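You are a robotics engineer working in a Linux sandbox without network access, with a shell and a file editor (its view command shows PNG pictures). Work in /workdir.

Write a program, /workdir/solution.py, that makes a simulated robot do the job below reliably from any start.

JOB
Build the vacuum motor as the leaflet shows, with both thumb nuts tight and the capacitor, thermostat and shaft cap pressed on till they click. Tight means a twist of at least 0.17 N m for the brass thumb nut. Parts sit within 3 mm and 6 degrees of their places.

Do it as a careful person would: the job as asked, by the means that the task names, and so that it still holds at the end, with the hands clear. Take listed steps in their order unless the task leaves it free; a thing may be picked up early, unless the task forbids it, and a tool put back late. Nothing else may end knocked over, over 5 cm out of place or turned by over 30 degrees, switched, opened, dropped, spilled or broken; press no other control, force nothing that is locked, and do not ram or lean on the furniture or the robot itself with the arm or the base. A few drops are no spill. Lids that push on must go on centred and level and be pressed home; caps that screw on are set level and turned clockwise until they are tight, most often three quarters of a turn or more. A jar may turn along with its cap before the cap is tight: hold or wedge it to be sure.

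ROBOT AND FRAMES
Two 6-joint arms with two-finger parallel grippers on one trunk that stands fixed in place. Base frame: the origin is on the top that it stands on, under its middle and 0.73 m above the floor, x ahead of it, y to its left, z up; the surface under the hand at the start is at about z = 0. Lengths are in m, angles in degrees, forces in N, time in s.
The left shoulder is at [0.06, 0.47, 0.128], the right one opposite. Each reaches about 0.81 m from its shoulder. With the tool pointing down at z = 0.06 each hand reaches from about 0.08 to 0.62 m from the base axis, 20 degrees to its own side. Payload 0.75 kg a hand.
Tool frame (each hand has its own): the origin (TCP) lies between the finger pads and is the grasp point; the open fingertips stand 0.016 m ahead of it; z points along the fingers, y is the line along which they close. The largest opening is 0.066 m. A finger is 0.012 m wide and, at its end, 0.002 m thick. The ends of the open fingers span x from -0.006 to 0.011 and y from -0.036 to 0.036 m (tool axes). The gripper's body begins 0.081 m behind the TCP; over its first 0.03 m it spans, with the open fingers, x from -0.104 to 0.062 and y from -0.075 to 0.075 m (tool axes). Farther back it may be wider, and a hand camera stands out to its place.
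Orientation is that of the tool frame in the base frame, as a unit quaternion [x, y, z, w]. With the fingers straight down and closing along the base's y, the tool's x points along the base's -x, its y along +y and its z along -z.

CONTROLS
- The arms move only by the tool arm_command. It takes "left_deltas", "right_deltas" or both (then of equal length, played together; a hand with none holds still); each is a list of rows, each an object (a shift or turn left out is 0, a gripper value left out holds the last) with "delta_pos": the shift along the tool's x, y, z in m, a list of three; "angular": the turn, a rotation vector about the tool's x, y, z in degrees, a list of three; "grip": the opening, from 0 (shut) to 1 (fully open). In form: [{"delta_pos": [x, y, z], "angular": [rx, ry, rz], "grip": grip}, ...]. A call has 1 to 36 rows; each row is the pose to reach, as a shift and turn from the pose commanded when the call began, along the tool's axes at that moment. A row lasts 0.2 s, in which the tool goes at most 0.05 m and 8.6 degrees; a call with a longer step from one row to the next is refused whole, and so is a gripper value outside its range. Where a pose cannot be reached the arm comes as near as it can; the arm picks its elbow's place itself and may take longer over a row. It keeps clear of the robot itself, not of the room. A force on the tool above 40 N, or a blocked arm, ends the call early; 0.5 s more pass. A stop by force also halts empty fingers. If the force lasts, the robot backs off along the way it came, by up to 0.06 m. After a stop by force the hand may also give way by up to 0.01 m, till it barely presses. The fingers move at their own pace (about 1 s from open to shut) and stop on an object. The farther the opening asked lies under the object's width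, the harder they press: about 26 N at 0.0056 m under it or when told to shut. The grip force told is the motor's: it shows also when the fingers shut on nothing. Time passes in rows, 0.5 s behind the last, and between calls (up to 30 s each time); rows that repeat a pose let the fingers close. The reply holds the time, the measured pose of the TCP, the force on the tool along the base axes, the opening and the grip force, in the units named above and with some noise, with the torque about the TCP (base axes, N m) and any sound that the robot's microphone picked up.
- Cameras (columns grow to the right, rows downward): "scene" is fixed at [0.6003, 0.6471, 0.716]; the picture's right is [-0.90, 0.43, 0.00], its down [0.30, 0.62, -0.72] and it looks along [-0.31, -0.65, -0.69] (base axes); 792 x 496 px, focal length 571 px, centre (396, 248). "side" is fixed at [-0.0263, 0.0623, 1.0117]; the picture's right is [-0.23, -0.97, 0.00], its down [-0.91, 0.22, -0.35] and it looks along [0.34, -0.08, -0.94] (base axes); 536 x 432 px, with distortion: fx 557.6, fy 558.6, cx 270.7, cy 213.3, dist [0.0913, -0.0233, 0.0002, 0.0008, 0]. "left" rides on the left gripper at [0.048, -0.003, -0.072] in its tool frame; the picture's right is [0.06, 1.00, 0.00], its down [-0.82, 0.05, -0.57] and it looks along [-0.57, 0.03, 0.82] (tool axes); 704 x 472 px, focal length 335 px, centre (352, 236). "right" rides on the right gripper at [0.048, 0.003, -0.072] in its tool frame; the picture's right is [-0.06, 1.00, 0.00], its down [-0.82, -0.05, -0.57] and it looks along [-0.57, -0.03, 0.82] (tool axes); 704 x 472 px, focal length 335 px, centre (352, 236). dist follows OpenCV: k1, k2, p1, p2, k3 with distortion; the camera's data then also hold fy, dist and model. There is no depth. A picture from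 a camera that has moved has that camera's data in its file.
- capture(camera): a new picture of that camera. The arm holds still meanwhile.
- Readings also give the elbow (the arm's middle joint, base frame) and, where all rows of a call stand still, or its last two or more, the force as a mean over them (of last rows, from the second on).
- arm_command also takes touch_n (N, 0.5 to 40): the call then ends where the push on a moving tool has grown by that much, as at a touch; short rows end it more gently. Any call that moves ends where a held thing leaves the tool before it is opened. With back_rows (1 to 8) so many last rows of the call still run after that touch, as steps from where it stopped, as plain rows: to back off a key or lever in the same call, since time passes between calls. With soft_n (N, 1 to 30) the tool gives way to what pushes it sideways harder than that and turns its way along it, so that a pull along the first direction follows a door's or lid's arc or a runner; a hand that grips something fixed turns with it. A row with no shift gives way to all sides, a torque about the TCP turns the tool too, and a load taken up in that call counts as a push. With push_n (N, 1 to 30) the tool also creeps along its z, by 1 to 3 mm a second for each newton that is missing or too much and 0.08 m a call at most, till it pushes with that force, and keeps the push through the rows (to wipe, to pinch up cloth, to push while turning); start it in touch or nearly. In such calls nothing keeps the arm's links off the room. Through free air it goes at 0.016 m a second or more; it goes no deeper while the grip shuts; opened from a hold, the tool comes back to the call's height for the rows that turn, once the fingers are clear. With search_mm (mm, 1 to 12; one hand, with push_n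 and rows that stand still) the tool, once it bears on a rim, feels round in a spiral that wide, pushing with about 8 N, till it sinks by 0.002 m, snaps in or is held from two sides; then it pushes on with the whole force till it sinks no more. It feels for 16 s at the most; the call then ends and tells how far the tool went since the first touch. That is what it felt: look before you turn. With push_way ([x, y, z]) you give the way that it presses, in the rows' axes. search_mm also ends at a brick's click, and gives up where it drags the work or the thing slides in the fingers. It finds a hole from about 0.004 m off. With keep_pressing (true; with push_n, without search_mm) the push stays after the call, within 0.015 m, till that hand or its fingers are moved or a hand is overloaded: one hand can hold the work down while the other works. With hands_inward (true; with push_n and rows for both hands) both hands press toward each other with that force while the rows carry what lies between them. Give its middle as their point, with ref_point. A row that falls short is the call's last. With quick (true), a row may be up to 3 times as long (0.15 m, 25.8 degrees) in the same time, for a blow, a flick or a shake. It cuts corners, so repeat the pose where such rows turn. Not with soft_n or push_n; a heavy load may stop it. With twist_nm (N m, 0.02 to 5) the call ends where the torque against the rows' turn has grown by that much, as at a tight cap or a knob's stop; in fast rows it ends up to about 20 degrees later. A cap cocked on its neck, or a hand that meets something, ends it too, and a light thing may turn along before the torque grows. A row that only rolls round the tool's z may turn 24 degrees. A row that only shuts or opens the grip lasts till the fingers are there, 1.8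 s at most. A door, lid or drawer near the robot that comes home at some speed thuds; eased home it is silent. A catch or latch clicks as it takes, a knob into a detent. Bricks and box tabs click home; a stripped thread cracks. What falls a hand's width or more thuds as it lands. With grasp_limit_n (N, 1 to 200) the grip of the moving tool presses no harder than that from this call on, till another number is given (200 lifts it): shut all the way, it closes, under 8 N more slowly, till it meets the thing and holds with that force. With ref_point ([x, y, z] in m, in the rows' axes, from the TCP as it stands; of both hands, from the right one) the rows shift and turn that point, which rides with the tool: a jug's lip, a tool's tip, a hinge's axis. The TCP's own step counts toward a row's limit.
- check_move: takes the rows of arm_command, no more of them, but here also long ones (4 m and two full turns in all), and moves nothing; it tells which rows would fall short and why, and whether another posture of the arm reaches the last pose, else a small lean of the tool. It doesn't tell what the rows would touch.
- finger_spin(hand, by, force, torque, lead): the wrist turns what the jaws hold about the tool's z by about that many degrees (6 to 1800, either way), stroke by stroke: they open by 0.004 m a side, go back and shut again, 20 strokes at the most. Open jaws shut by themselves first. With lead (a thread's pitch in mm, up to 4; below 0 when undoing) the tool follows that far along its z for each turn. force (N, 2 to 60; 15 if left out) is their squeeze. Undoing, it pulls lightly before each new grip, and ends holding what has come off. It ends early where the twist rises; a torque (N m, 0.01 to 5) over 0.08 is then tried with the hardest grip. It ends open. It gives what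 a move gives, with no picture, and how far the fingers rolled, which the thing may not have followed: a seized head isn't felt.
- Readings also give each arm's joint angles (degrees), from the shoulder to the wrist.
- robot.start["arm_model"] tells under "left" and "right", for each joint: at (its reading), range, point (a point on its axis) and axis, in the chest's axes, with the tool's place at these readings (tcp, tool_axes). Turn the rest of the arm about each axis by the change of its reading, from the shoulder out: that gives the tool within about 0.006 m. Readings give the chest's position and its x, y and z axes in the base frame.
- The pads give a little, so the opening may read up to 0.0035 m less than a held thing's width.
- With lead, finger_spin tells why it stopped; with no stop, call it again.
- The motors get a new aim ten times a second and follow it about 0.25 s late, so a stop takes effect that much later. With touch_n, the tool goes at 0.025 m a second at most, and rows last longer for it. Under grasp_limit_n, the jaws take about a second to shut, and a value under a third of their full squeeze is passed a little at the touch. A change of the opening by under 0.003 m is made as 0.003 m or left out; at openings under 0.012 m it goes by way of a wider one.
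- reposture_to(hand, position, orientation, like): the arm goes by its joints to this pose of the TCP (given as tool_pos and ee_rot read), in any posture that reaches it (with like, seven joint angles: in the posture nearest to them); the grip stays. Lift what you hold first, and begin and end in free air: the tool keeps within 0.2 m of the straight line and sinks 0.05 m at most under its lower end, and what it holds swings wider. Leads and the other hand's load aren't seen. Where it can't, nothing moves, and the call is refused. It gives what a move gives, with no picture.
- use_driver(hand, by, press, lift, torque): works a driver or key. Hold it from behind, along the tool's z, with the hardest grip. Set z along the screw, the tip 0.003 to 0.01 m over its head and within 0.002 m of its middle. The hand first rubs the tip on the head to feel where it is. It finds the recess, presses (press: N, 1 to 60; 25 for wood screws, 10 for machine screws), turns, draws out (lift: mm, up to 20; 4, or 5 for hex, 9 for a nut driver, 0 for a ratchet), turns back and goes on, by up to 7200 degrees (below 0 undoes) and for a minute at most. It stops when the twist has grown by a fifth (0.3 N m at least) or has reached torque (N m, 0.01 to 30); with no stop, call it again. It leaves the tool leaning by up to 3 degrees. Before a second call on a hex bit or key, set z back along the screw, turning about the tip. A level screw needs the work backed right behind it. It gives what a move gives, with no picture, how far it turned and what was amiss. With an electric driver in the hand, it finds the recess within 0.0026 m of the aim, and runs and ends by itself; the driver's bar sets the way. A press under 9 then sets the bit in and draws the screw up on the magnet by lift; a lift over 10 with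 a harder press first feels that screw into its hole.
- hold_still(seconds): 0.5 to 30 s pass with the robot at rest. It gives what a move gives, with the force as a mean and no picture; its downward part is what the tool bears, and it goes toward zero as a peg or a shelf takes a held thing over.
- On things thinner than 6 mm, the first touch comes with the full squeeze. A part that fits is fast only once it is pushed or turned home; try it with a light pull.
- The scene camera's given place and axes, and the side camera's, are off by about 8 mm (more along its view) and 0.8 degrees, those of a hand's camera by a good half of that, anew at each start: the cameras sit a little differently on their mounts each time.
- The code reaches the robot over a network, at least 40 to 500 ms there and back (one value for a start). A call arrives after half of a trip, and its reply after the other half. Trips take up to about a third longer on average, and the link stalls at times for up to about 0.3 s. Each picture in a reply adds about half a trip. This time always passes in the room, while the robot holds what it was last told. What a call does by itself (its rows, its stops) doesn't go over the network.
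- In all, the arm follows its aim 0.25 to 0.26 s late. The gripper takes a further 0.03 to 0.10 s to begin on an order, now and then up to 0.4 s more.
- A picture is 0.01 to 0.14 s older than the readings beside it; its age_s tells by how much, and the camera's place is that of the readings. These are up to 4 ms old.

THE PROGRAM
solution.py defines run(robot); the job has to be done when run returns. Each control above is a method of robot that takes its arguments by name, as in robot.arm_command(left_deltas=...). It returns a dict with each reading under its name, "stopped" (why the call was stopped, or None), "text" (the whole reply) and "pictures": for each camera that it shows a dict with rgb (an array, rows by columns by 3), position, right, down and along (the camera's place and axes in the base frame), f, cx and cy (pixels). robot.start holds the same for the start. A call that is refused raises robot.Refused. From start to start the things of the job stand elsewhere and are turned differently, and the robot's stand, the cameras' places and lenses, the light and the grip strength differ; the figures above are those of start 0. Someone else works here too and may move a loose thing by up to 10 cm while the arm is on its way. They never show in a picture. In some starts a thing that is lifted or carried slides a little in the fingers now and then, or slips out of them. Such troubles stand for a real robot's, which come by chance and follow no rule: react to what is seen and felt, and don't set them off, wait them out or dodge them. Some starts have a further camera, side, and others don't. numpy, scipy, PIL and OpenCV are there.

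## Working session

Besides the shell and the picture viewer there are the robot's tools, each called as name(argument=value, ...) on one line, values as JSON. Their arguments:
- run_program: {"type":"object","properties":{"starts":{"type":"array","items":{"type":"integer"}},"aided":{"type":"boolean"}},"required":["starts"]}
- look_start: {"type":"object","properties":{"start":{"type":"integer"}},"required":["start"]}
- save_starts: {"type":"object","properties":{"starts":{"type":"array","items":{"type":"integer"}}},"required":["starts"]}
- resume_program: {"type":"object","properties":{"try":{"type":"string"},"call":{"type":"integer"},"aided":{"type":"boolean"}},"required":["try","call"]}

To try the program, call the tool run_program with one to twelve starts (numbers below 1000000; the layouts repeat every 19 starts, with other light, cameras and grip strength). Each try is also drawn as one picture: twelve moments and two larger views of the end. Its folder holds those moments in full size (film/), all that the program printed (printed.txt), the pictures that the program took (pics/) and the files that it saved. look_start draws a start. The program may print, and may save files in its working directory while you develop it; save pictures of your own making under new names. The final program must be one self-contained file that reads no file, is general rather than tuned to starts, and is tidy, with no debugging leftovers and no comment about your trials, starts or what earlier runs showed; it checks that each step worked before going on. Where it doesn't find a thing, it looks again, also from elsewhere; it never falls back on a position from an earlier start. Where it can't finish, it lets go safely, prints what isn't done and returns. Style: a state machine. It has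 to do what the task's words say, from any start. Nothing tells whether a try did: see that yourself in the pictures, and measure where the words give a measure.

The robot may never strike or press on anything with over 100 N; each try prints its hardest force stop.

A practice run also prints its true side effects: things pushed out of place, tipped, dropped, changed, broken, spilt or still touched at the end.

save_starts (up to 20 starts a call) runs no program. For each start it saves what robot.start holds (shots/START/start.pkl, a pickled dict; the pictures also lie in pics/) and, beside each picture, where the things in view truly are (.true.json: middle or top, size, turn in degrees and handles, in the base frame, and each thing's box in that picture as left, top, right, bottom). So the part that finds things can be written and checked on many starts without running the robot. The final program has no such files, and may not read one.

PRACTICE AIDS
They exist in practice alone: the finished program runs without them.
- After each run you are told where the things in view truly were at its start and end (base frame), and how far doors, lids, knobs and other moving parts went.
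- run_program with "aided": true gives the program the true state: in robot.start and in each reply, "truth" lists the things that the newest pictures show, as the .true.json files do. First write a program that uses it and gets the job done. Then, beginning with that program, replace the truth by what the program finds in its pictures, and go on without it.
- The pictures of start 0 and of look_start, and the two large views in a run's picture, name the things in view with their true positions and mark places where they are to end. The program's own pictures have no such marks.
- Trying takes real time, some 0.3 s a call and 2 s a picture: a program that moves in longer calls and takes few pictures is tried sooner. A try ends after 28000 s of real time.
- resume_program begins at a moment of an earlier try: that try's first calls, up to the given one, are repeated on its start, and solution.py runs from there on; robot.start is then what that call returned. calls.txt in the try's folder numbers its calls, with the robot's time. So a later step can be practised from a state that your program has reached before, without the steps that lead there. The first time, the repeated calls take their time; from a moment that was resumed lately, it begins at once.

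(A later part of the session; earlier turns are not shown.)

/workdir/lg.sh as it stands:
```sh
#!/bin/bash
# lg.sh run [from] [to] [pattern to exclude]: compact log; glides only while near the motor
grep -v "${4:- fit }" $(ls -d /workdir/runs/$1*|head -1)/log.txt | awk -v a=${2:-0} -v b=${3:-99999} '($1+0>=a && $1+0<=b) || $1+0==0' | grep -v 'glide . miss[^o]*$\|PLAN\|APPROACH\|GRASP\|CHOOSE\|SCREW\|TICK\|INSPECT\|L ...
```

run_program(starts=[25,28,30,31,33,34,37,38,40,41,46,48])

```text
start 25: the program ran to its end; ended at 1899 s after 1118 calls; force stops 0; side effects: none; picture: runs/044_start25/film.png
truly, at the start (base frame, m): motor housing middle [0.27, 0.09, 0.092], turned -90.0 degrees; ball bearing middle [0.307, 0.337, 0.018], turned 79.0 degrees; ball bearing middle [0.206, -0.084, 0.018], turned -111.0 degrees; long steel spacer middle [0.242, 0.352, 0.028], turned -179.0 degrees; short nylon spacer middle [0.153, 0.107, 0.01], turned -14.0 degrees; long steel spacer middle [0.173, 0.317, 0.028], turned 123.0 degrees; short nylon spacer middle [0.155, -0.007, 0.01], turned -165.0 degrees; field coil middle [0.354, 0.471, 0.026], turned -4.0 degrees; armature middle [0.291, 0.225, 0.031], turned 18.0 degrees; brush plate middle [0.41, 0.305, 0.029], turned -90.0 degrees; carbon brush middle [0.424, 0.006, 0.021], turned -26.0 degrees; carbon brush middle [0.385, -0.113, 0.021], turned 178.0 degrees; end bracket middle [0.417, 0.113, 0.019], turned -83.0 degrees; cooling fan middle [0.286, -0.218, 0.024], turned -34.0 degrees; brass thumb nut middle [0.215, -0.172, 0.023], turned 87.0 degrees; brass thumb nut middle [0.371, -0.237, 0.023], turned -141.0 degrees
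truly, at the end (base frame, m): motor housing middle [0.27, 0.091, 0.092], turned -91.0 degrees; ball bearing middle [0.27, 0.091, 0.164], turned 51.0 degrees; ball bearing middle [0.27, 0.091, 0.062], turned 53.0 degrees; long steel spacer middle [0.27, 0.052, 0.072], turned -40.0 degrees; short nylon spacer middle [0.271, 0.129, 0.142], turned 74.0 degrees; long steel spacer middle [0.272, 0.128, 0.072], turned -141.0 degrees; short nylon spacer middle [0.269, 0.053, 0.142], turned 123.0 degrees; field coil middle [0.271, 0.091, 0.099], turned -91.0 degrees; armature middle [0.271, 0.09, 0.124], turned 136.0 degrees; brush plate middle [0.27, 0.091, 0.127], turned -91.0 degrees; carbon brush middle [0.238, 0.092, 0.142], turned 89.0 degrees; carbon brush middle [0.301, 0.091, 0.142], turned -91.0 degrees; end bracket middle [0.27, 0.091, 0.159], turned -91.0 degrees; cooling fan middle [0.27, 0.091, 0.182], turned -91.0 degrees; brass thumb nut middle [0.271, 0.129, 0.169], turned 65.0 degrees; brass thumb nut middle [0.27, 0.053, 0.169], turned -87.0 degrees
The motor is built.
calls 1118 t 1898.6

start 28: the program ran to its end; ended at 2043 s after 1168 calls; force stops 0; side effects: none; picture: runs/044_start28/film.png
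truly, at the start (base frame, m): motor housing middle [0.32, 0.09, 0.092], turned -90.0 degrees; ball bearing middle [0.289, 0.218, 0.018], turned 167.0 degrees; ball bearing middle [0.203, 0.098, 0.012], turned -110.0 degrees; long steel spacer middle [0.185, 0.27, 0.016], turned 33.0 degrees; short nylon spacer middle [0.247, -0.05, 0.022], turned 12.0 degrees; long steel spacer middle [0.25, 0.408, 0.028], turned -87.0 degrees; short nylon spacer middle [0.375, -0.183, 0.022], turned -8.0 degrees; field coil middle [0.385, 0.451, 0.03], turned -58.0 degrees; armature middle [0.49, 0.197, 0.031], turned 164.0 degrees; brush plate middle [0.46, 0.305, 0.029], turned -90.0 degrees; carbon brush middle [0.464, 0.103, 0.021], turned -150.0 degrees; carbon brush middle [0.495, -0.117, 0.021], turned 170.0 degrees; end bracket middle [0.46, -0.008, 0.019], turned 93.0 degrees; cooling fan middle [0.44, -0.154, 0.024], turned -178.0 degrees; brass thumb nut middle [0.236, -0.085, 0.023], turned 90.0 degrees; brass thumb nut middle [0.419, -0.269, 0.023], turned -125.0 degrees
truly, at the end (base frame, m): motor housing middle [0.317, 0.114, 0.092], turned -87.0 degrees; ball bearing middle [0.317, 0.114, 0.164], turned -118.0 degrees; ball bearing middle [0.318, 0.115, 0.062], turned -110.0 degrees; long steel spacer middle [0.315, 0.152, 0.072], turned 143.0 degrees; short nylon spacer middle [0.316, 0.152, 0.142], turned 6.0 degrees; long steel spacer middle [0.32, 0.076, 0.072], turned 41.0 degrees; short nylon spacer middle [0.32, 0.077, 0.142], turned -98.0 degrees; field coil middle [0.318, 0.114, 0.099], turned -87.0 degrees; armature middle [0.318, 0.114, 0.124], turned 160.0 degrees; brush plate middle [0.317, 0.115, 0.127], turned -87.0 degrees; carbon brush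 middle [0.285, 0.113, 0.142], turned 93.0 degrees; carbon brush middle [0.348, 0.116, 0.142], turned -86.0 degrees; end bracket middle [0.317, 0.114, 0.159], turned 92.0 degrees; cooling fan middle [0.318, 0.115, 0.182], turned 139.0 degrees; brass thumb nut middle [0.315, 0.152, 0.169], turned 113.0 degrees; brass thumb nut middle [0.32, 0.076, 0.169], turned -66.0 degrees
The motor is built.
calls 1168 t 2043.1

start 30: the program ran to its end; ended at 1811 s after 1073 calls; force stops 0; side effects: none; picture: runs/044_start30/film.png
truly, at the start (base frame, m): motor housing middle [0.27, 0.04, 0.092], turned -90.0 degrees; ball bearing middle [0.158, 0.048, 0.013], turned 121.0 degrees; ball bearing middle [0.17, -0.179, 0.018], turned -17.0 degrees; long steel spacer middle [0.119, 0.23, 0.016], turned -35.0 degrees; short nylon spacer middle [0.337, -0.284, 0.022], turned 54.0 degrees; long steel spacer middle [0.279, 0.429, 0.016], turned -170.0 degrees; short nylon spacer middle [0.215, -0.152, 0.022], turned 176.0 degrees; field coil middle [0.389, 0.41, 0.03], turned -27.0 degrees; armature middle [0.421, 0.039, 0.03], turned 18.0 degrees; brush plate middle [0.416, 0.264, 0.029], turned 92.0 degrees; carbon brush middle [0.331, -0.115, 0.021], turned 14.0 degrees; carbon brush middle [0.449, -0.085, 0.021], turned -42.0 degrees; end bracket middle [0.385, -0.11, 0.019], turned -90.0 degrees; cooling fan middle [0.366, -0.208, 0.024], turned 12.0 degrees; brass thumb nut middle [0.215, -0.198, 0.023], turned 175.0 degrees; brass thumb nut middle [0.401, -0.281, 0.023], turned 168.0 degrees
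truly, at the end (base frame, m): motor housing middle [0.269, 0.047, 0.092], turned -92.0 degrees; ball bearing middle [0.27, 0.047, 0.062], turned 125.0 degrees; ball bearing middle [0.27, 0.047, 0.164], turned -29.0 degrees; long steel spacer middle [0.27, 0.084, 0.072], turned -120.0 degrees; short nylon spacer middle [0.267, 0.009, 0.142], turned 89.0 degrees; long steel spacer middle [0.267, 0.009, 0.072], turned 97.0 degrees; short nylon spacer middle [0.271, 0.085, 0.142], turned 134.0 degrees; field coil middle [0.269, 0.046, 0.099], turned -93.0 degrees; armature middle [0.27, 0.047, 0.124], turned 165.0 degrees; brush plate middle [0.269, 0.047, 0.127], turned 88.0 degrees; carbon brush middle [0.237, 0.048, 0.142], turned 88.0 degrees; carbon brush middle [0.301, 0.046, 0.142], turned -92.0 degrees; end bracket middle [0.269, 0.047, 0.159], turned -92.0 degrees; cooling fan middle [0.27, 0.047, 0.182], turned 44.0 degrees; brass thumb nut middle [0.271, 0.085, 0.169], turned -133.0 degrees; brass thumb nut middle [0.268, 0.009, 0.169], turned -154.0 degrees
TROUBLE 435 nylon spacer approach the part is not where it was
The motor is built.
calls 1073 t 1810.8

start 31: the program ran to its end; ended at 2868 s after 1675 calls; force stops 0; side effects: none; picture: runs/044_start31/film.png
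truly, at the start (base frame, m): motor housing middle [0.32, -0.01, 0.092], turned -90.0 degrees; ball bearing middle [0.193, -0.014, 0.006], turned -62.0 degrees; ball bearing middle [0.208, -0.139, 0.013], turned 110.0 degrees; long steel spacer middle [0.246, 0.253, 0.028], turned 127.0 degrees; short nylon spacer middle [0.329, -0.404, 0.01], turned 86.0 degrees; long steel spacer middle [0.192, 0.364, 0.016], turned 12.0 degrees; short nylon spacer middle [0.496, -0.313, 0.022], turned 179.0 degrees; field coil middle [0.448, 0.326, 0.03], turned 163.0 degrees; armature middle [0.456, 0.011, 0.031], turned -169.0 degrees; brush plate middle [0.451, 0.174, 0.029], turned -97.0 degrees; carbon brush middle [0.318, 0.19, 0.021], turned 124.0 degrees; carbon brush middle [0.377, -0.227, 0.021], turned -9.0 degrees; end bracket middle [0.468, -0.125, 0.019], turned 92.0 degrees; cooling fan middle [0.402, -0.4, 0.02], turned 173.0 degrees; brass thumb nut middle [0.476, -0.268, 0.023], turned 161.0 degrees; brass thumb nut middle [0.376, -0.288, 0.023], turned -132.0 degrees
truly, at the end (base frame, m): motor housing middle [0.317, -0.008, 0.092], turned -88.0 degrees; ball bearing middle [0.317, -0.009, 0.164], turned 0.0 degrees; long steel spacer middle [0.316, 0.029, 0.072], turned -129.0 degrees; long steel spacer middle [0.318, -0.047, 0.072], turned -115.0 degrees; short nylon spacer middle [0.316, 0.029, 0.142], turned -117.0 degrees; field coil middle [0.317, -0.009, 0.099], turned 92.0 degrees; armature middle [0.317, -0.008, 0.124], turned 37.0 degrees; brush plate middle [0.318, -0.009, 0.127], turned -88.0 degrees; carbon brush middle [0.286, -0.01, 0.142], turned 93.0 degrees; carbon brush middle [0.35, -0.008, 0.142], turned -88.0 degrees; end bracket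 middle [0.317, -0.008, 0.159], turned 92.0 degrees; cooling fan middle [0.317, -0.009, 0.182], turned -42.0 degrees; brass thumb nut middle [0.319, -0.046, 0.169], turned -165.0 degrees; brass thumb nut middle [0.316, 0.03, 0.169], turned -98.0 degrees; red shaft cap middle [0.317, -0.008, 0.202], turned -80.0 degrees; yellow capacitor middle [0.276, 0.016, 0.068], turned -87.0 degrees
TROUBLE 133 capacitor approach the part is not where it was
TROUBLE 198 capacitor choose the part was not found
TROUBLE 262 capacitor choose the part was not found
TROUBLE 328 capacitor choose the part was not found
TROUBLE 394 capacitor choose the part was not found
TROUBLE 634 steel spacer insert the part does not go in
TROUBLE 762 armature bring the part slipped
The motor is built.
calls 1675 t 2867.6

start 33: the program ran to its end; ended at 1952 s after 1086 calls; force stops 0; side effects: none; picture: runs/044_start33/film.png
truly, at the start (base frame, m): motor housing middle [0.32, 0.04, 0.092], turned -90.0 degrees; ball bearing middle [0.229, 0.15, 0.018], turned -40.0 degrees; ball bearing middle [0.379, -0.255, 0.018], turned 65.0 degrees; long steel spacer middle [0.219, 0.359, 0.028], turned 8.0 degrees; short nylon spacer middle [0.461, -0.258, 0.022], turned -76.0 degrees; long steel spacer middle [0.236, 0.313, 0.028], turned -78.0 degrees; short nylon spacer middle [0.245, -0.166, 0.022], turned -143.0 degrees; field coil middle [0.391, 0.439, 0.025], turned 99.0 degrees; armature middle [0.482, 0.091, 0.03], turned 139.0 degrees; brush plate middle [0.377, 0.257, 0.029], turned -136.0 degrees; carbon brush middle [0.466, 0.002, 0.021], turned -155.0 degrees; carbon brush middle [0.371, -0.175, 0.021], turned 152.0 degrees; end bracket middle [0.485, -0.16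, 0.019], turned 82.0 degrees; cooling fan middle [0.321, -0.354, 0.017], turned -108.0 degrees; brass thumb nut middle [0.243, -0.083, 0.023], turned -163.0 degrees; brass thumb nut middle [0.407, -0.337, 0.023], turned -38.0 degrees
truly, at the end (base frame, m): motor housing middle [0.326, 0.044, 0.092], turned -90.0 degrees; ball bearing middle [0.326, 0.044, 0.062], turned 98.0 degrees; ball bearing middle [0.326, 0.044, 0.164], turned 94.0 degrees; long steel spacer middle [0.327, 0.006, 0.072], turned 149.0 degrees; short nylon spacer middle [0.326, 0.007, 0.142], turned -45.0 degrees; long steel spacer middle [0.325, 0.081, 0.072], turned 8.0 degrees; short nylon spacer middle [0.326, 0.082, 0.142], turned -131.0 degrees; field coil middle [0.326, 0.043, 0.099], turned 91.0 degrees; armature middle [0.326, 0.044, 0.124], turned -20.0 degrees; brush plate middle [0.325, 0.044, 0.127], turned -90.0 degrees; carbon brush middle [0.294, 0.044, 0.142], turned 90.0 degrees; carbon brush middle [0.357, 0.045, 0.142], turned -90.0 degrees; end bracket middle [0.326, 0.045, 0.159], turned 90.0 degrees; cooling fan middle [0.326, 0.044, 0.182], turned 45.0 degrees; brass thumb nut middle [0.326, 0.082, 0.169], turned 172.0 degrees; brass thumb nut middle [0.326, 0.006, 0.169], turned 8.0 degrees
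TROUBLE 322 armature approach the part is not where it was
The motor is built.
calls 1086 t 1951.8

start 34: the program ran to its end; ended at 2088 s after 1190 calls; force stops 0; side effects: none; picture: runs/044_start34/film.png
truly, at the start (base frame, m): motor housing middle [0.339, -0.004, 0.092], turned 139.0 degrees; ball bearing middle [0.174, -0.152, 0.018], turned -74.0 degrees; ball bearing middle [0.17, -0.207, 0.018], turned 110.0 degrees; long steel spacer middle [0.249, 0.303, 0.028], turned -97.0 degrees; short nylon spacer middle [0.221, -0.05, 0.022], turned -93.0 degrees; long steel spacer middle [0.193, 0.362, 0.028], turned -180.0 degrees; short nylon spacer middle [0.345, -0.291, 0.022], turned -138.0 degrees; field coil middle [0.31, 0.265, 0.03], turned -90.0 degrees; armature middle [0.274, 0.122, 0.031], turned -6.0 degrees; brush plate middle [0.41, 0.205, 0.029], turned -90.0 degrees; carbon brush middle [0.281, -0.135, 0.021], turned 42.0 degrees; carbon brush middle [0.285, -0.19, 0.021], turned -90.0 degrees; end bracket middle [0.414, -0.201, 0.019], turned 29.0 degrees; cooling fan middle [0.271, -0.375, 0.024], turned 144.0 degrees; brass thumb nut middle [0.203, 0.021, 0.023], turned -70.0 degrees; brass thumb nut middle [0.125, -0.109, 0.011], turned 179.0 degrees
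truly, at the end (base frame, m): motor housing middle [0.339, -0.01, 0.092], turned 134.0 degrees; ball bearing middle [0.339, -0.01, 0.062], turned -30.0 degrees; ball bearing middle [0.339, -0.01, 0.164], turned 84.0 degrees; long steel spacer middle [0.365, -0.037, 0.072], turned -114.0 degrees; short nylon spacer middle [0.365, -0.038, 0.142], turned -67.0 degrees; long steel spacer middle [0.313, 0.017, 0.072], turned 36.0 degrees; short nylon spacer middle [0.313, 0.017, 0.142], turned -152.0 degrees; field coil middle [0.34, -0.01, 0.099], turned -46.0 degrees; armature middle [0.339, -0.01, 0.124], turned -23.0 degrees; brush plate middle [0.339, -0.011, 0.127], turned 134.0 degrees; carbon brush middle [0.362, 0.011, 0.142], turned -47.0 degrees; carbon brush middle [0.315, -0.033, 0.142], turned 134.0 degrees; end bracket middle [0.34, -0.01, 0.159], turned 133.0 degrees; cooling fan middle [0.339, -0.01, 0.182], turned 177.0 degrees; brass thumb nut middle [0.365, -0.037, 0.169], turned -42.0 degrees; brass thumb nut middle [0.313, 0.018, 0.169], turned 155.0 degrees
The motor is built.
calls 1190 t 2088.3

start 37: the program ran to its end; ended at 2107 s after 1155 calls; force stops 0; side effects: none; picture: runs/044_start37/film.png
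truly, at the start (base frame, m): motor housing middle [0.32, 0.09, 0.092], turned -90.0 degrees; ball bearing middle [0.233, 0.23, 0.018], turned -117.0 degrees; ball bearing middle [0.381, -0.152, 0.018], turned -9.0 degrees; long steel spacer middle [0.204, 0.273, 0.016], turned -54.0 degrees; short nylon spacer middle [0.202, -0.176, 0.01], turned -2.0 degrees; long steel spacer middle [0.181, 0.33, 0.016], turned -133.0 degrees; short nylon spacer middle [0.392, -0.235, 0.022], turned -3.0 degrees; field coil middle [0.416, 0.466, 0.03], turned 126.0 degrees; armature middle [0.44, 0.068, 0.031], turned -138.0 degrees; brush plate middle [0.46, 0.305, 0.029], turned -90.0 degrees; carbon brush middle [0.331, -0.12, 0.021], turned 24.0 degrees; carbon brush middle [0.499, 0.05, 0.021], turned -12.0 degrees; end bracket middle [0.435, -0.06, 0.019], turned -90.0 degrees; cooling fan middle [0.463, -0.167, 0.024], turned -145.0 degrees; brass thumb nut middle [0.223, -0.116, 0.023], turned 67.0 degrees; brass thumb nut middle [0.324, -0.271, 0.023], turned -15.0 degrees
truly, at the end (base frame, m): motor housing middle [0.321, 0.095, 0.092], turned -90.0 degrees; ball bearing middle [0.321, 0.094, 0.062], turned -137.0 degrees; ball bearing middle [0.321, 0.094, 0.164], turned -85.0 degrees; long steel spacer middle [0.321, 0.132, 0.072], turned 60.0 degrees; short nylon spacer middle [0.32, 0.133, 0.142], turned -2.0 degrees; long steel spacer middle [0.32, 0.056, 0.072], turned 21.0 degrees; short nylon spacer middle [0.32, 0.057, 0.142], turned 22.0 degrees; field coil middle [0.321, 0.094, 0.099], turned 90.0 degrees; armature middle [0.321, 0.094, 0.124], turned -24.0 degrees; brush plate middle [0.32, 0.094, 0.127], turned -91.0 degrees; carbon brush middle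 [0.289, 0.094, 0.142], turned 89.0 degrees; carbon brush middle [0.352, 0.093, 0.142], turned -90.0 degrees; end bracket middle [0.321, 0.094, 0.159], turned -91.0 degrees; cooling fan middle [0.321, 0.094, 0.182], turned -43.0 degrees; brass thumb nut middle [0.321, 0.133, 0.169], turned 37.0 degrees; brass thumb nut middle [0.32, 0.057, 0.169], turned -94.0 degrees
The motor is built.
Not confirmed: a thumb nut is as tight as the fingers can turn it, which may be too little.
calls 1155 t 2107.3

start 38: the program ran to its end; ended at 1851 s after 1143 calls; force stops 0; side effects: none; picture: runs/044_start38/film.png
truly, at the start (base frame, m): motor housing middle [0.32, -0.01, 0.092], turned -90.0 degrees; ball bearing middle [0.201, 0.069, 0.006], turned 59.0 degrees; ball bearing middle [0.335, -0.269, 0.018], turned -4.0 degrees; long steel spacer middle [0.164, 0.183, 0.016], turned -170.0 degrees; short nylon spacer middle [0.385, -0.265, 0.022], turned 82.0 degrees; long steel spacer middle [0.225, 0.331, 0.028], turned 29.0 degrees; short nylon spacer middle [0.205, -0.022, 0.008], turned 90.0 degrees; field coil middle [0.38, 0.355, 0.03], turned -152.0 degrees; armature middle [0.347, 0.14, 0.03], turned 137.0 degrees; brush plate middle [0.46, 0.205, 0.029], turned -90.0 degrees; carbon brush middle [0.367, -0.181, 0.021], turned -65.0 degrees; carbon brush middle [0.482, 0.014, 0.021], turned 124.0 degrees; end bracket middle [0.435, -0.16, 0.019], turned -90.0 degrees; cooling fan middle [0.368, -0.362, 0.024], turned 114.0 degrees; brass thumb nut middle [0.44, -0.28, 0.023], turned -44.0 degrees; brass thumb nut middle [0.495, -0.297, 0.023], turned 94.0 degrees
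truly, at the end (base frame, m): motor housing middle [0.322, -0.007, 0.092], turned -89.0 degrees; ball bearing middle [0.322, -0.008, 0.062], turned 78.0 degrees; ball bearing middle [0.321, -0.008, 0.164], turned 13.0 degrees; long steel spacer middle [0.321, 0.03, 0.072], turned -55.0 degrees; short nylon spacer middle [0.322, -0.045, 0.142], turned 106.0 degrees; long steel spacer middle [0.322, -0.045, 0.072], turned 122.0 degrees; short nylon spacer middle [0.321, 0.031, 0.142], turned -74.0 degrees; field coil middle [0.322, -0.008, 0.099], turned 91.0 degrees; armature middle [0.322, -0.008, 0.124], turned 2.0 degrees; brush plate middle [0.322, -0.006, 0.127], turned -89.0 degrees; carbon brush middle [0.289, -0.007, 0.142], turned 91.0 degrees; carbon brush middle [0.353, -0.006, 0.142], turned -88.0 degrees; end bracket middle [0.321, -0.008, 0.159], turned -90.0 degrees; cooling fan middle [0.321, -0.008, 0.182], turned 136.0 degrees; brass thumb nut middle [0.321, 0.031, 0.169], turned 22.0 degrees; brass thumb nut middle [0.322, -0.045, 0.169], turned 74.0 degrees
The motor is built.
calls 1143 t 1850.9

start 40: the program ran to its end; ended at 1791 s after 1110 calls; force stops 0; side effects: none; picture: runs/044_start40/film.png
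truly, at the start (base frame, m): motor housing middle [0.318, 0.085, 0.092], turned -90.0 degrees; ball bearing middle [0.28, 0.214, 0.018], turned -18.0 degrees; ball bearing middle [0.374, -0.283, 0.018], turned 163.0 degrees; long steel spacer middle [0.175, 0.339, 0.016], turned -57.0 degrees; short nylon spacer middle [0.258, -0.179, 0.022], turned 114.0 degrees; long steel spacer middle [0.233, 0.31, 0.028], turned 87.0 degrees; short nylon spacer middle [0.398, -0.225, 0.022], turned 7.0 degrees; field coil middle [0.365, 0.412, 0.03], turned -96.0 degrees; armature middle [0.359, -0.046, 0.031], turned -71.0 degrees; brush plate middle [0.458, 0.3, 0.029], turned -90.0 degrees; carbon brush middle [0.345, 0.279, 0.021], turned -30.0 degrees; carbon brush middle [0.428, -0.134, 0.021], turned -139.0 degrees; end bracket middle [0.471, 0.138, 0.019], turned -107.0 degrees; cooling fan middle [0.331, -0.159, 0.024], turned 30.0 degrees; brass thumb nut middle [0.225, -0.065, 0.023], turned -51.0 degrees; brass thumb nut middle [0.484, -0.182, 0.023], turned 90.0 degrees
truly, at the end (base frame, m): motor housing middle [0.317, 0.087, 0.092], turned -95.0 degrees; ball bearing middle [0.317, 0.087, 0.062], turned -55.0 degrees; ball bearing middle [0.317, 0.087, 0.164], turned -35.0 degrees; short nylon spacer middle [0.32, 0.124, 0.142], turned 138.0 degrees; long steel spacer middle [0.321, 0.125, 0.072], turned 177.0 degrees; field coil middle [0.318, 0.087, 0.099], turned -95.0 degrees; armature middle [0.317, 0.087, 0.124], turned 128.0 degrees; brush plate middle [0.316, 0.087, 0.127], turned -95.0 degrees; carbon brush middle [0.285, 0.089, 0.142], turned 85.0 degrees; carbon brush middle [0.348, 0.084, 0.142], turned -95.0 degrees; end bracket middle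 [0.317, 0.086, 0.159], turned -95.0 degrees; cooling fan middle [0.317, 0.087, 0.182], turned -5.0 degrees; brass thumb nut middle [0.32, 0.125, 0.169], turned -39.0 degrees; brass thumb nut middle [0.314, 0.049, 0.169], turned 145.0 degrees; red shaft cap middle [0.317, 0.087, 0.202], turned -103.0 degrees; yellow capacitor middle [0.278, 0.117, 0.068], turned -95.0 degrees
TROUBLE 1014 fan grasp the part is not in the fingers
The motor is built.
calls 1110 t 1791.0

start 41: the program ran to its end; ended at 782 s after 412 calls; force stops 9, the hardest at 56 N; side effects: none; picture: runs/044_start41/film.png
truly, at the start (base frame, m): motor housing middle [0.32, 0.09, 0.092], turned -90.0 degrees; ball bearing middle [0.314, -0.121, 0.018], turned 101.0 degrees; ball bearing middle [0.26, -0.15, 0.018], turned -99.0 degrees; long steel spacer middle [0.199, 0.258, 0.016], turned -114.0 degrees; short nylon spacer middle [0.444, -0.141, 0.022], turned -106.0 degrees; long steel spacer middle [0.215, 0.499, 0.016], turned -164.0 degrees; short nylon spacer middle [0.34, -0.269, 0.022], turned -117.0 degrees; field coil middle [0.392, 0.413, 0.03], turned 44.0 degrees; armature middle [0.344, 0.24, 0.031], turned 171.0 degrees; brush plate middle [0.463, 0.149, 0.029], turned 176.0 degrees; carbon brush middle [0.447, 0.052, 0.021], turned -121.0 degrees; carbon brush middle [0.378, -0.114, 0.021], turned 70.0 degrees; end bracket middle [0.426, -0.039, 0.019], turned -147.0 degrees; cooling fan middle [0.442, -0.214, 0.024], turned 144.0 degrees; brass thumb nut middle [0.361, -0.159, 0.023], turned -90.0 degrees; brass thumb nut middle [0.395, -0.33, 0.011], turned -110.0 degrees
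truly, at the end (base frame, m): motor housing middle [0.318, 0.122, 0.092], turned -76.0 degrees; ball bearing middle [0.318, 0.122, 0.062], turned -9.0 degrees; ball bearing middle [0.26, -0.15, 0.018], turned -99.0 degrees; long steel spacer middle [0.314, 0.148, 0.072], turned 141.0 degrees; short nylon spacer middle [0.444, -0.141, 0.022], turned -106.0 degrees; long steel spacer middle [0.215, 0.5, 0.016], turned -160.0 degrees; short nylon spacer middle [0.34, -0.269, 0.022], turned -117.0 degrees; field coil middle [0.392, 0.413, 0.03], turned 44.0 degrees; armature middle [0.34, 0.261, 0.03], turned 155.0 degrees; brush plate middle [0.463, 0.149, 0.029], turned 176.0 degrees; carbon brush middle [0.447, 0.052, 0.021], turned -121.0 degrees; carbon brush middle [0.378, -0.114, 0.021], turned 70.0 degrees; end bracket middle [0.426, -0.039, 0.019], turned -147.0 degrees; cooling fan middle [0.442, -0.214, 0.024], turned 144.0 degrees; brass thumb nut middle [0.361, -0.159, 0.023], turned -90.0 degrees; brass thumb nut middle [0.395, -0.33, 0.011], turned -110.0 degrees
TROUBLE 267 steel spacer inspect the part is not seen in its place
TROUBLE 357 steel spacer lower the part sticks on its way down
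TROUBLE 366 steel spacer recover the arm was stopped
TROUBLE 371 steel spacer recover the arm was stopped
TROUBLE 376 steel spacer recover the arm was stopped
TROUBLE 381 steel spacer recover the arm was stopped
TROUBLE 386 steel spacer recover the arm was stopped
TROUBLE 391 steel spacer recover the arm was stopped
TROUBLE 396 steel spacer recover the arm was stopped
TROUBLE 401 steel spacer recover the arm was stopped
TROUBLE 406 steel spacer recover the arm was stopped
Stopped, since the arm was stopped. Not fitted: steel spacer, steel spacer, field coil, armature, brush plate, brush, brush, nylon spacer, nylon spacer, end bracket, thumb nut, thumb nut, bearing, fan, shaft cap.
calls 412 t 781.7

start 46: the program ran to its end; ended at 1751 s after 1004 calls; force stops 0; side effects: none; picture: runs/044_start46/film.png
truly, at the start (base frame, m): motor housing middle [0.32, -0.01, 0.092], turned -90.0 degrees; ball bearing middle [0.206, 0.114, 0.013], turned 90.0 degrees; ball bearing middle [0.205, -0.082, 0.012], turned -47.0 degrees; long steel spacer middle [0.182, 0.215, 0.016], turned 180.0 degrees; short nylon spacer middle [0.227, -0.2, 0.022], turned -149.0 degrees; long steel spacer middle [0.241, 0.176, 0.028], turned -11.0 degrees; short nylon spacer middle [0.23, -0.245, 0.022], turned 135.0 degrees; field coil middle [0.356, 0.303, 0.03], turned 95.0 degrees; armature middle [0.371, 0.19, 0.03], turned -128.0 degrees; brush plate middle [0.46, 0.205, 0.029], turned -90.0 degrees; carbon brush middle [0.433, -0.172, 0.021], turned 179.0 degrees; carbon brush middle [0.404, -0.233, 0.021], turned -163.0 degrees; end bracket middle [0.478, -0.066, 0.019], turned -92.0 degrees; cooling fan middle [0.414, -0.348, 0.024], turned 105.0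 degrees; brass thumb nut middle [0.206, 0.064, 0.012], turned 170.0 degrees; brass thumb nut middle [0.278, -0.239, 0.023], turned 54.0 degrees
truly, at the end (base frame, m): motor housing middle [0.324, -0.016, 0.092], turned -95.0 degrees; ball bearing middle [0.324, -0.016, 0.164], turned -23.0 degrees; ball bearing middle [0.324, -0.016, 0.062], turned 135.0 degrees; long steel spacer middle [0.32, -0.054, 0.072], turned -146.0 degrees; short nylon spacer middle [0.328, 0.022, 0.142], turned -141.0 degrees; long steel spacer middle [0.327, 0.021, 0.072], turned 86.0 degrees; short nylon spacer middle [0.32, -0.053, 0.142], turned 139.0 degrees; field coil middle [0.324, -0.016, 0.099], turned 84.0 degrees; armature middle [0.324, -0.016, 0.124], turned 95.0 degrees; brush plate middle [0.325, -0.016, 0.127], turned -95.0 degrees; carbon brush middle [0.293, -0.014, 0.142], turned 85.0 degrees; carbon brush middle [0.356, -0.02, 0.142], turned -95.0 degrees; end bracket middle [0.323, -0.015, 0.159], turned -96.0 degrees; cooling fan middle [0.324, -0.016, 0.182], turned 173.0 degrees; brass thumb nut middle [0.328, 0.022, 0.169], turned -177.0 degrees; brass thumb nut middle [0.321, -0.054, 0.169], turned 69.0 degrees
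The motor is built.
calls 1004 t 1751.2

start 48: the program ran to its end; ended at 2050 s after 1056 calls; force stops 0; side effects: none; picture: runs/044_start48/film.png
truly, at the start (base frame, m): motor housing middle [0.298, 0.053, 0.092], turned -90.0 degrees; ball bearing middle [0.191, 0.174, 0.018], turned 11.0 degrees; ball bearing middle [0.18, -0.172, 0.018], turned 92.0 degrees; long steel spacer middle [0.24, 0.204, 0.028], turned -155.0 degrees; short nylon spacer middle [0.349, -0.271, 0.022], turned -31.0 degrees; long steel spacer middle [0.149, 0.278, 0.008], turned -90.0 degrees; short nylon spacer middle [0.222, -0.158, 0.022], turned 138.0 degrees; field coil middle [0.313, 0.357, 0.03], turned -93.0 degrees; armature middle [0.322, 0.249, 0.031], turned 61.0 degrees; brush plate middle [0.41, 0.255, 0.029], turned -90.0 degrees; carbon brush middle [0.349, -0.17, 0.021], turned 151.0 degrees; carbon brush middle [0.333, -0.062, 0.021], turned -158.0 degrees; end bracket middle [0.425, -0.045, 0.019], turned -105.0 degrees; cooling fan middle [0.444, -0.211, 0.024], turned -98.0 degrees; brass thumb nut middle [0.411, -0.294, 0.023], turned -9.0 degrees; brass thumb nut middle [0.195, -0.228, 0.023], turned 121.0 degrees
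truly, at the end (base frame, m): motor housing middle [0.3, 0.059, 0.092], turned -90.0 degrees; ball bearing middle [0.3, 0.059, 0.062], turned 178.0 degrees; ball bearing middle [0.3, 0.059, 0.164], turned 114.0 degrees; long steel spacer middle [0.299, 0.097, 0.072], turned -70.0 degrees; short nylon spacer middle [0.3, 0.02, 0.142], turned -9.0 degrees; long steel spacer middle [0.301, 0.02, 0.072], turned -65.0 degrees; short nylon spacer middle [0.299, 0.097, 0.142], turned 163.0 degrees; field coil middle [0.3, 0.059, 0.099], turned -89.0 degrees; armature middle [0.3, 0.059, 0.124], turned -43.0 degrees; brush plate middle [0.301, 0.058, 0.127], turned -90.0 degrees; carbon brush middle [0.333, 0.059, 0.142], turned -90.0 degrees; carbon brush middle [0.269, 0.059, 0.142], turned 91.0 degrees; end bracket middle [0.3, 0.059, 0.159], turned -90.0 degrees; cooling fan middle [0.299, 0.059, 0.182], turned 1.0 degrees; brass thumb nut middle [0.3, 0.021, 0.169], turned 15.0 degrees; brass thumb nut middle [0.3, 0.097, 0.169], turned 115.0 degrees
The motor is built.
calls 1056 t 2049.7
```

```bash
cd /workdir; cp -r src src_bak_044; ./sm.sh 044_start41 044_start31 044_start37 | cut -c1-200
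```

```text
== 044_start41
0-110 207s thermosta: l-45 l10* I w W wsL p12 p17 + +
110-175 108s capacitor: l50 l10* I ssswL p12 p17 p22 + +
175-203 54s bearing: l40* I L + +
203-412 413s steel spa: l30* I W w W wL W wssss W W w W wsss - - - - - [267!t is not seen in its place] l-40* I Lww W wswww [357!art sticks on its way down] [366 stopped in row 4 (left hand): the forc
== 044_start31
0-107 200s thermosta: l50 l10* I L p12 p17 + +
107-458 714s capacitor: l50 slid l10* [133!e part is not where it was] [198!the part was not found] [262!the part was not found] [328!the part was not found] [394!the part was not found] l30* v I L p1
458-487 55s bearing: r30* I L + +
487-524 65s steel spa: l30* I L - +
524-716 332s steel spa: l40* I slid W wwssswssswssswssswssswssL I [634!the part does not go in] l-40* I L + +
716-749 62s field coi: l10* I slid wwL + +
749-837 162s armature: l-50* [762 stopped in row 4 (left hand): the held thing left the tool; ] [762!the part slipped] l50* I I L - +
837-882 74s brush pla: l20* I I I L + +
882-916 56s brush: l10* I W wwLsws - +
916-946 59s brush: r-5* I slid W w slid W wsL + +
946-992 80s nylon spa: r20* I wsLs + -
992-1023 53s nylon spa: r10* I sL + +
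1023-1058 65s end brack: r10* I slid ww I L + +
1058-1422 480s thumb nut: r10* I sL C C C C C C C C C C C C C C C C C C C C C C C C T C T + +
1422-1578 228s thumb nut: r5* I W wwsL C C C C C C C C T C T + +
1578-1614 63s bearing: r20* I I L + +
1614-1644 61s fan: r20* I L + +
1644-1673 50s shaft cap: r10* I L p12 - +
1673-1675 9s : 
== 044_start37
0-134 289s thermosta: l-130 slid r50 l10* I sL p12 p17 p22 + +
134-191 110s capacitor: l-90 l50 l10* I L p12 p17 + +
191-224 66s bearing: l40* I sL + +
224-260 72s steel spa: l30* I W w W wL - +
260-298 76s steel spa: l30* I L - +
298-331 63s field coi: l5* I L + +
331-396 137s armature: l-80 l-80 l40* slid I I sL - - +
396-440 67s brush pla: l10* I I s I sL + +
440-468 51s brush: l20* I L + +
468-517 99s brush: r40 slid l10* I L + +
517-545 54s nylon spa: l30* I sL + +
545-576 53s nylon spa: r20* I L + +
576-611 69s end brack: l30* I W w W W w I W w W W wL - +
611-772 256s thumb nut: l10* I sL C C C C C C C C C T + +
772-1036 388s thumb nut: r10 l5* I sL C C T C T C T C C C C C C C C C C C T C T C T + +
1036-1073 71s bearing: r30* I I W W w W wL + +
1073-1122 105s fan: r45* I slid W wwsss W wsL + -
1122-1153 70s shaft cap: r30* I L p12 + +
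1153-1155 11s : 
```

```bash
cd /workdir; W=190 ./lg.sh 044_start41 195 372 | cut -c1-190 | head -150
```

```text
0 0s SURVEY thermostat cpu2 12:31 66MB
195 360s CHECK held [0.7 0.1 -1.8] [0. -0. 0.] w24.4 
195 360s WATCH [0.4 -3. 8.1] [-0.7 -0.9 -0.] held [0.7 0.1 -1.8] [-0. 0. 0.]
196 363s off [0.2 0.2 6.] [0.1 0.2 -0.1] F[11.5, -9.8, -2.6] w24.4 
197 365s off [0. 0.4 -4.2] [0.2 0.1 -0.2] F[2.8, -2.8, 5.6] w24.4 
198 366s off [0.1 0.3 -4.2] [-0.2 0. -0.1] F[-12.8, 12.9, -1.4] w24.4 
202 369s SHOWS l True 0.86 shown 1.00 [-0.7 0.1 0.7] [0.3 -0.4 -0.]
203 369s SHOWS r True 0.85 shown 1.00 [-0.5 -0.4 0.] [0.4 -0.1 -0.]
203 369s move left lean 30 16.0 cost 2.4 goal
210 391s seen steel spacer q1.68 lead 1.47 n0 at [200.3 257.9 16.1] moved [-0.6 -1.3 0.2] 0deg tilt 0 
215 399s gripped miss [0.1 -0.4 -0.7] w14.7
217 401s CHECK held [0.5 0.3 0.3] [0.5 0.9 -0.] w14.7 
217 401s BRING steel spacer cpu71 12:41 193MB
220 416s INSERT steel spacer cpu72 12:41 193MB
222 416s CHECK held [0.6 0.3 0.2] [0.5 1.1 -0.] w14.7 
222 416s WIDE right [-6.8 1.8 1.] [0.7 1.6 -0.5]
222 416s WATCH [6.5 -2.1 15.4] [-1. -1.6 0.8] play [0.2 0.1 -0.] [-0. 0. -0.1] held [0.6 0.3 0.2] [0.5 1.1 -0.]
223 420s off [-0.6 -0.1 8.] [-0.3 0.3 1.1] F[7.1, -7.9, 2.0] w14.7 
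225 420s CHECK held [0.7 0.3 0.1] [0.4 1.2 0.] w14.7 
225 420s WIDE right [-10.2 0.2 3.9] [0.7 2.1 2.7]
225 420s WATCH [9.3 -1.6 5.3] [-1.1 -2.1 -0.7] play [0.4 0.2 0.] [0. 0. -0.3] held [0. 0.3 0.1] [0.4 0.9 0.9]
226 425s off [-0.4 -1. 4.8] [0.1 -0.1 -0.9] F[0.5, 1.0, -6.9] w14.7 
227 427s off [0.9 -0. -3.8] [-0.3 -0.5 -0.8] F[-0.2, -1.2, 4.5] w14.7 
228 428s off [2.4 -1.9 -10.] [-0.4 -0.4 -0.9] F[0.6, -0.3, 4.0] w14.7 
229 431s off [3. -2.6 -24.4] [-0.4 -0.8 -0.7] F[1.1, -2.8, 7.2] w14.7 
230 433s off [5.8 -1.2 -28.2] [-0.1 -2.2 -0.8] F[-2.7, 1.3, 12.5] w14.7 
231 434s off [1.6 -3.2 -22.5] [-0.4 -0.1 -0.9] F[-5.8, 4.4, -5.5] w14.7 
233 434s CHECK held [0.8 0.4 -0.] [0.9 1.3 0.8] w14.7 
233 434s WIDE right [-0.3 -0.4 0.5] [0.6 0.4 -0.2]
233 434s WATCH [2.1 -7.4 -20.6] [-0.2 0.1 0.5] play [0.4 0.6 -0.1] [0. 0. -0.5] held [0.6 0.4 0.2] [0.9 1.2 1.5]
234 438s off [3.1 -6.6 -22.] [-0.7 -1. 0.1] F[5.1, -11.1, 3.4] w14.7 
235 439s shove off [3.9 -6.4 -22.9] [-0.7 -1.3 0.2] F[5.5, -10.5, 3.8] w14.7 
236 441s off [6. -4.3 -35.9] [-0.3 -1.3 -0.4] F[1.9, -7.1, 5.8] w14.7 
237 443s shove off [6.3 -4.4 -38.7] [-0.4 -1.3 -0.4] F[1.6, -6.3, 4.7] w14.7 
238 445s off [6.2 -4.5 -49.8] [-0.5 -1.5 -0.8] F[2.8, -7.1, 6.5] w14.7 
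239 446s shove off [6.6 -4.5 -53.4] [-0.4 -1.5 -0.7] F[3.2, -6.4, 5.5] w14.7 
240 448s off [6.9 -4.6 -64.9] [-0.4 -1.4 -1.] F[3.9, -7.7, 5.2] w14.7 
241 450s shove off [7.3 -4.9 -67.9] [-0.4 -1.5 -1.2] F[2.6, -6.9, 6.4] w14.7 
242 452s off [7.7 -5.1 -78.8] [-0.4 -1.8 -1.7] F[4.2, -7.8, 6.8] w14.7 
243 454s off [1.7 -2.4 -72.9] [-0.6 -0.4 -1.6] F[3.6, -7.5, -9.1] w14.7 
245 454s CHECK held [2.8 -0.4 -0.5] [-0.5 -1.2 3.3] w14.7 
245 454s WIDE left [-2.1 5.5 -2.6] [-0.1 -1. 0.4]
245 454s WIDE right [-0.4 -2.3 0.6] [1. 0.7 2.1]
245 454s WATCH [5.8 -8.1 -71.] [-2.9 -2.3 -2.2] play [0.4 0.6 -0.] [0. 0. -0.5] held [2.8 -0.4 -0.5] [-0.5 -1.2 3.5]
246 459s off [5.7 -7.4 -78.3] [-0.3 -1.8 -3.1] F[3.3, -6.9, 4.9] w15.0 
247 460s off [2.5 -6. -71.8] [-0.6 -0.8 -3.6] F[3.5, -7.0, -8.9] w14.7 
249 460s CHECK held [3.1 -0.3 0.3] [-0.9 -5.4 3.9] w14.7 
249 460s WIDE right [1. -2.8 1.1] [1.7 1.3 1.2]
249 460s WATCH [3.7 -7.4 -72.1] [-2.5 -5.3 -6.7] play [0.3 0.5 -0.1] [-0. 0. -0.4] held [2.8 -0.3 -0.2] [-0.6 -4.8 2.2]
250 465s off [3.7 -8.1 -80.5] [-0.7 -1.2 -7.2] F[-3.1, 0.3, -0.4] w14.7 
251 466s shove off [3.7 -8.5 -82.8] [-0.7 -0.9 -7.3] F[-1.6, -2.5, 4.2] w14.7 
252 468s off [4.8 -9. -95.8] [-0.7 -1.7 -7.8] F[1.8, -7.4, 5.5] w14.7 
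253 470s shove off [5.2 -9.2 -98.3] [-0.7 -1.7 -7.8] F[0.6, -6.4, 5.2] w14.7 
254 472s off [5.2 -10.3 -109.8] [-0.7 -1.8 -8.6] F[0.8, -8.4, 5.7] w14.7 
255 473s shove off [5.2 -10.6 -113.6] [-0.7 -1.8 -8.7] F[0.6, -6.9, 5.7] w14.7 
259 479s SHOWS l False 0.00 shown 0.00 [0. -0. 0.] [-0. 0. 0.]
260 479s SHOWS r False 0.16 shown 1.00 [1.6 0.5 0.4] [-0.2 1.1 -0.]
263 487s SHOWS l False 0.19 shown 1.00 [-0. 0.3 -0.1] [-0.2 -0. -0.]
265 488s SHOWS l False 0.20 shown 1.00 [-0.2 -0.7 0.] [0. -0.1 0.]
267 491s SHOWS l False 0.27 shown 1.00 [-0.6 -0.9 -0.6] [0.2 -0.4 0.]
267 491s TROUBLE the part is not seen in its place
267 491s RECOVER steel spacer cpu85 12:43 193MB
270 496s SEARCH steel spacer cpu85 12:43 193MB
300 532s move left lean -40 16.0 cost 2.9 goal
304 559s seen steel spacer q1.48 lead 1.37 n0 at [215.9 501. 15.] moved [-0.1 -0.4 -0.9] 1deg tilt 1 
309 567s gripped miss [0.1 -0.3 -0.2] w15.0
311 569s CHECK held [0.3 0.1 0.4] [0.2 -0.4 0.] w15.0 
311 569s BRING steel spacer cpu109 12:44 180MB
315 585s INSERT steel spacer cpu110 12:45 180MB
317 585s CHECK held [0.2 0.1 -0.2] [0.2 -0.8 0.] w14.7 
317 585s WATCH [1.3 -1.3 15.9] [-0.2 -0.7 0.] play [-0.1 -0. 0.1] [-0. -0. -0.] held [0.2 0.1 -0.3] [0.2 -0.8 0.]
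318 588s off [3. -0.7 8.7] [-0.3 -0.6 0.3] F[0.1, -1.8, 4.8] w14.7 
320 588s CHECK held [0.2 0.1 -0.5] [0.2 -1. 0.] w14.7 
320 588s WATCH [4. -0.6 7.8] [-0.2 -0.9 0.1] play [-0.2 0.1 0.1] [-0. -0. -0.2] held [0.2 0.1 -0.6] [0.2 -1. 0.]
321 591s off [1.4 -0.2 2.9] [-0.1 -0.3 -0.2] F[-0.8, -2.2, 4.4] w14.7 
322 592s off [0.4 -0.9 -5.7] [-0. -0.2 -0.1] F[-0.2, -1.7, 4.0] w14.7 
323 594s off [0.3 -0.9 -11.9] [0.2 0.1 -0.5] F[1.2, -1.2, 4.3] w14.7 
324 596s off [0.2 -1.1 -26.3] [0.1 0.1 -0.6] F[1.2, -2.9, 3.2] w14.7 
325 598s off [0.2 -0.8 -40.6] [0.2 0.1 -0.8] F[1.5, -2.7, 4.2] w14.7 
326 599s off [0.7 -0.6 -57.2] [0.1 0.1 -0.8] F[2.9, -1.5, 3.4] w14.7 
327 601s off [0.6 -0.6 -71.2] [0.1 -0.1 -1.] F[0.2, -2.3, 4.1] w14.7 
328 603s off [0. 0.5 -83.4] [0.1 0.6 -1.4] F[0.1, -5.3, 11.6] w14.7 
329 605s off [-1.9 1.3 -85.8] [1.1 1.5 -2.] F[-7.9, 4.3, 24.3] w15.0 
330 607s off [-0.7 -0.4 -81.4] [0. -0.1 -2.] F[4.4, -4.0, -9.4] w14.7 
332 607s CHECK held [1.5 0.2 0.2] [0.5 -3.9 0.1] w14.7 
332 607s WATCH [0.5 -0.5 -79.3] [0.2 -2.9 -1.8] play [-0.3 -0. 0.1] [-0. -0. -0.2] held [1.5 0.2 0.2] [0.5 -3.9 0.1]
333 610s off [0. -0.4 -83.9] [0.3 0.1 -1.7] F[2.3, -0.8, 5.6] w14.7 
334 612s off [-1.3 1.2 -84.3] [1. 1.5 -1.8] F[-5.4, 5.7, 24.3] w14.7 
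335 614s off [-0.6 -0.4 -79.4] [-0.1 -0.4 -1.6] F[3.3, -1.8, -10.0] w14.7 
337 614s CHECK held [2.2 0.1 0.5] [0.4 -6.1 0.] w14.7 
337 614s WATCH [0.3 -0.6 -77.9] [-0.2 -2.4 -1.5] play [-0.2 -0.1 0.1] [-0. -0. -0.2] held [2.3 0.1 1.3] [0.3 -5.9 0.]
338 618s off [0.3 0.8 -82.9] [0.2 -0.3 -1.9] F[-0.2, 0.8, 7.9] w14.7 
339 620s off [-1.4 1.1 -84.4] [1.1 1. -1.9] F[-6.6, 7.8, 26.7] w15.0 
340 621s off [-0.6 -0.5 -79.3] [0.2 -0.4 -1.7] F[4.3, -4.2, -9.6] w14.7 
342 621s CHECK held [3.4 0.2 2.9] [0.5 -8.9 0.1] w14.7 
342 621s WIDE right [-0.1 0.1 -0.] [0. -0. 0.]
342 621s WATCH [1.1 -0.5 -76.7] [0.2 -2.6 -1.7] play [-0.2 -0.1 0.1] [-0. -0. -0.2] held [3.8 0.1 4.] [0.5 -8.2 0.]
343 625s off [1.1 -0.4 -81.8] [0.4 0.1 -1.6] F[1.1, -0.8, 7.5] w14.7 
344 626s shove off [1. -0.3 -81.8] [0.6 0.5 -1.5] F[-0.2, -0.2, 11.9] w14.7 
345 628s off [1. -0.9 -76.6] [0.3 -0.4 -1.2] F[2.4, -1.9, -7.5] w14.7 
347 628s CHECK held [3.4 0.2 3.4] [0.6 -8.7 -0.2] w14.7 
347 628s WATCH [0.8 -0.7 -77.1] [0.4 -0.7 -1.5] play [-0.3 -0.1 0.1] [-0. -0. -0.2] held [3.4 0.2 3.7] [0.6 -8.6 -0.3]
348 632s off [0.6 0.7 -82.1] [0.5 0.1 -1.6] F[-1.2, 3.6, 10.0] w14.7 
349 634s off [-0.7 1.4 -84.4] [1.4 1. -1.6] F[-6.7, 6.3, 26.6] w15.0 
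350 635s off [-0.3 -0.4 -80.5] [-0. -0.3 -1.5] F[2.4, -2.3, -10.0] w14.7 
352 635s CHECK held [4.2 0.1 5.3] [0.4 -11.4 -0.4] w14.7 
352 635s WATCH [0.9 -0.5 -78.7] [-0.2 -3.1 -1.6] play [-0.3 -0.1 0.1] [-0. -0. -0.2] held [4.2 0.1 5.5] [0.4 -11.4 -0.4]
353 639s off [0.4 0.1 -82.4] [0.2 0.2 -1.5] F[0.4, 0.6, 9.1] w14.7 
354 641s off [-1.1 1.2 -84.3] [1.6 1. -1.4] F[-6.5, 4.7, 27.3] w15.0 
355 643s off [0.1 -0.4 -79.5] [0.3 -0.6 -1.1] F[4.3, -3.8, -8.8] w14.7 
357 643s CHECK held [4.7 0.2 6.3] [0.5 -13.6 -0.4] w14.7 
357 643s WATCH [0.8 -0.6 -78.5] [0.3 -2.5 -0.4] play [-0.3 -0.1 0.1] [0. -0. -0.2] held [4.7 0.1 6.7] [0.4 -13.5 0.3]
357 643s TROUBLE the part sticks on its way down
357 643s RECOVER steel spacer cpu121 12:47 180MB
358 648s off [3.4 -2.4 16.4] [0. -3. 0.1] F[0.3, 0.0, -7.7] w14.7 
364 666s CHECK held [4.8 0.1 6.9] [0.4 -13.9 -0.3] w14.7 
365 668s off [-45.7 -350.8 -162.5] [0.1 -0.6 161.5] F[-3.8, -0.9, 5.9] w14.7 
366 670s ! arm_command stopped in row 4 (left hand): the force on the tool passed its limit at 46 N (the readings are from after the stop); the commanded pose is now the measured one ['stopp
366 670s TROUBLE the arm was stopped
366 670s RECOVER steel spacer cpu121 12:47 180MB
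367 676s off [-44.4 -349.7 17.] [0.4 0.7 161.8] F[0.4, -0.7, -7.1] w14.7 
369 678s CHECK held [4.8 0.1 7.] [0.3 -13.8 -0.4] w14.7 
370 681s off [-46.1 -350.8 -161.9] [0. -0. 161.5] F[2.6, 0.7, 5.4] w14.7 
371 682s ! arm_command stopped in row 4 (left hand): the force on the tool passed its limit at 54 N (the readings are from after the stop); the commanded pose is now the measured one ['stopp
371 682s TROUBLE the arm was stopped
371 682s RECOVER steel spacer cpu122 12:47 180MB
372 688s off [-45.2 -350.5 17.5] [-0. 0.3 161.7] F[-0.8, -0.3, -5.9] w14.7 
```

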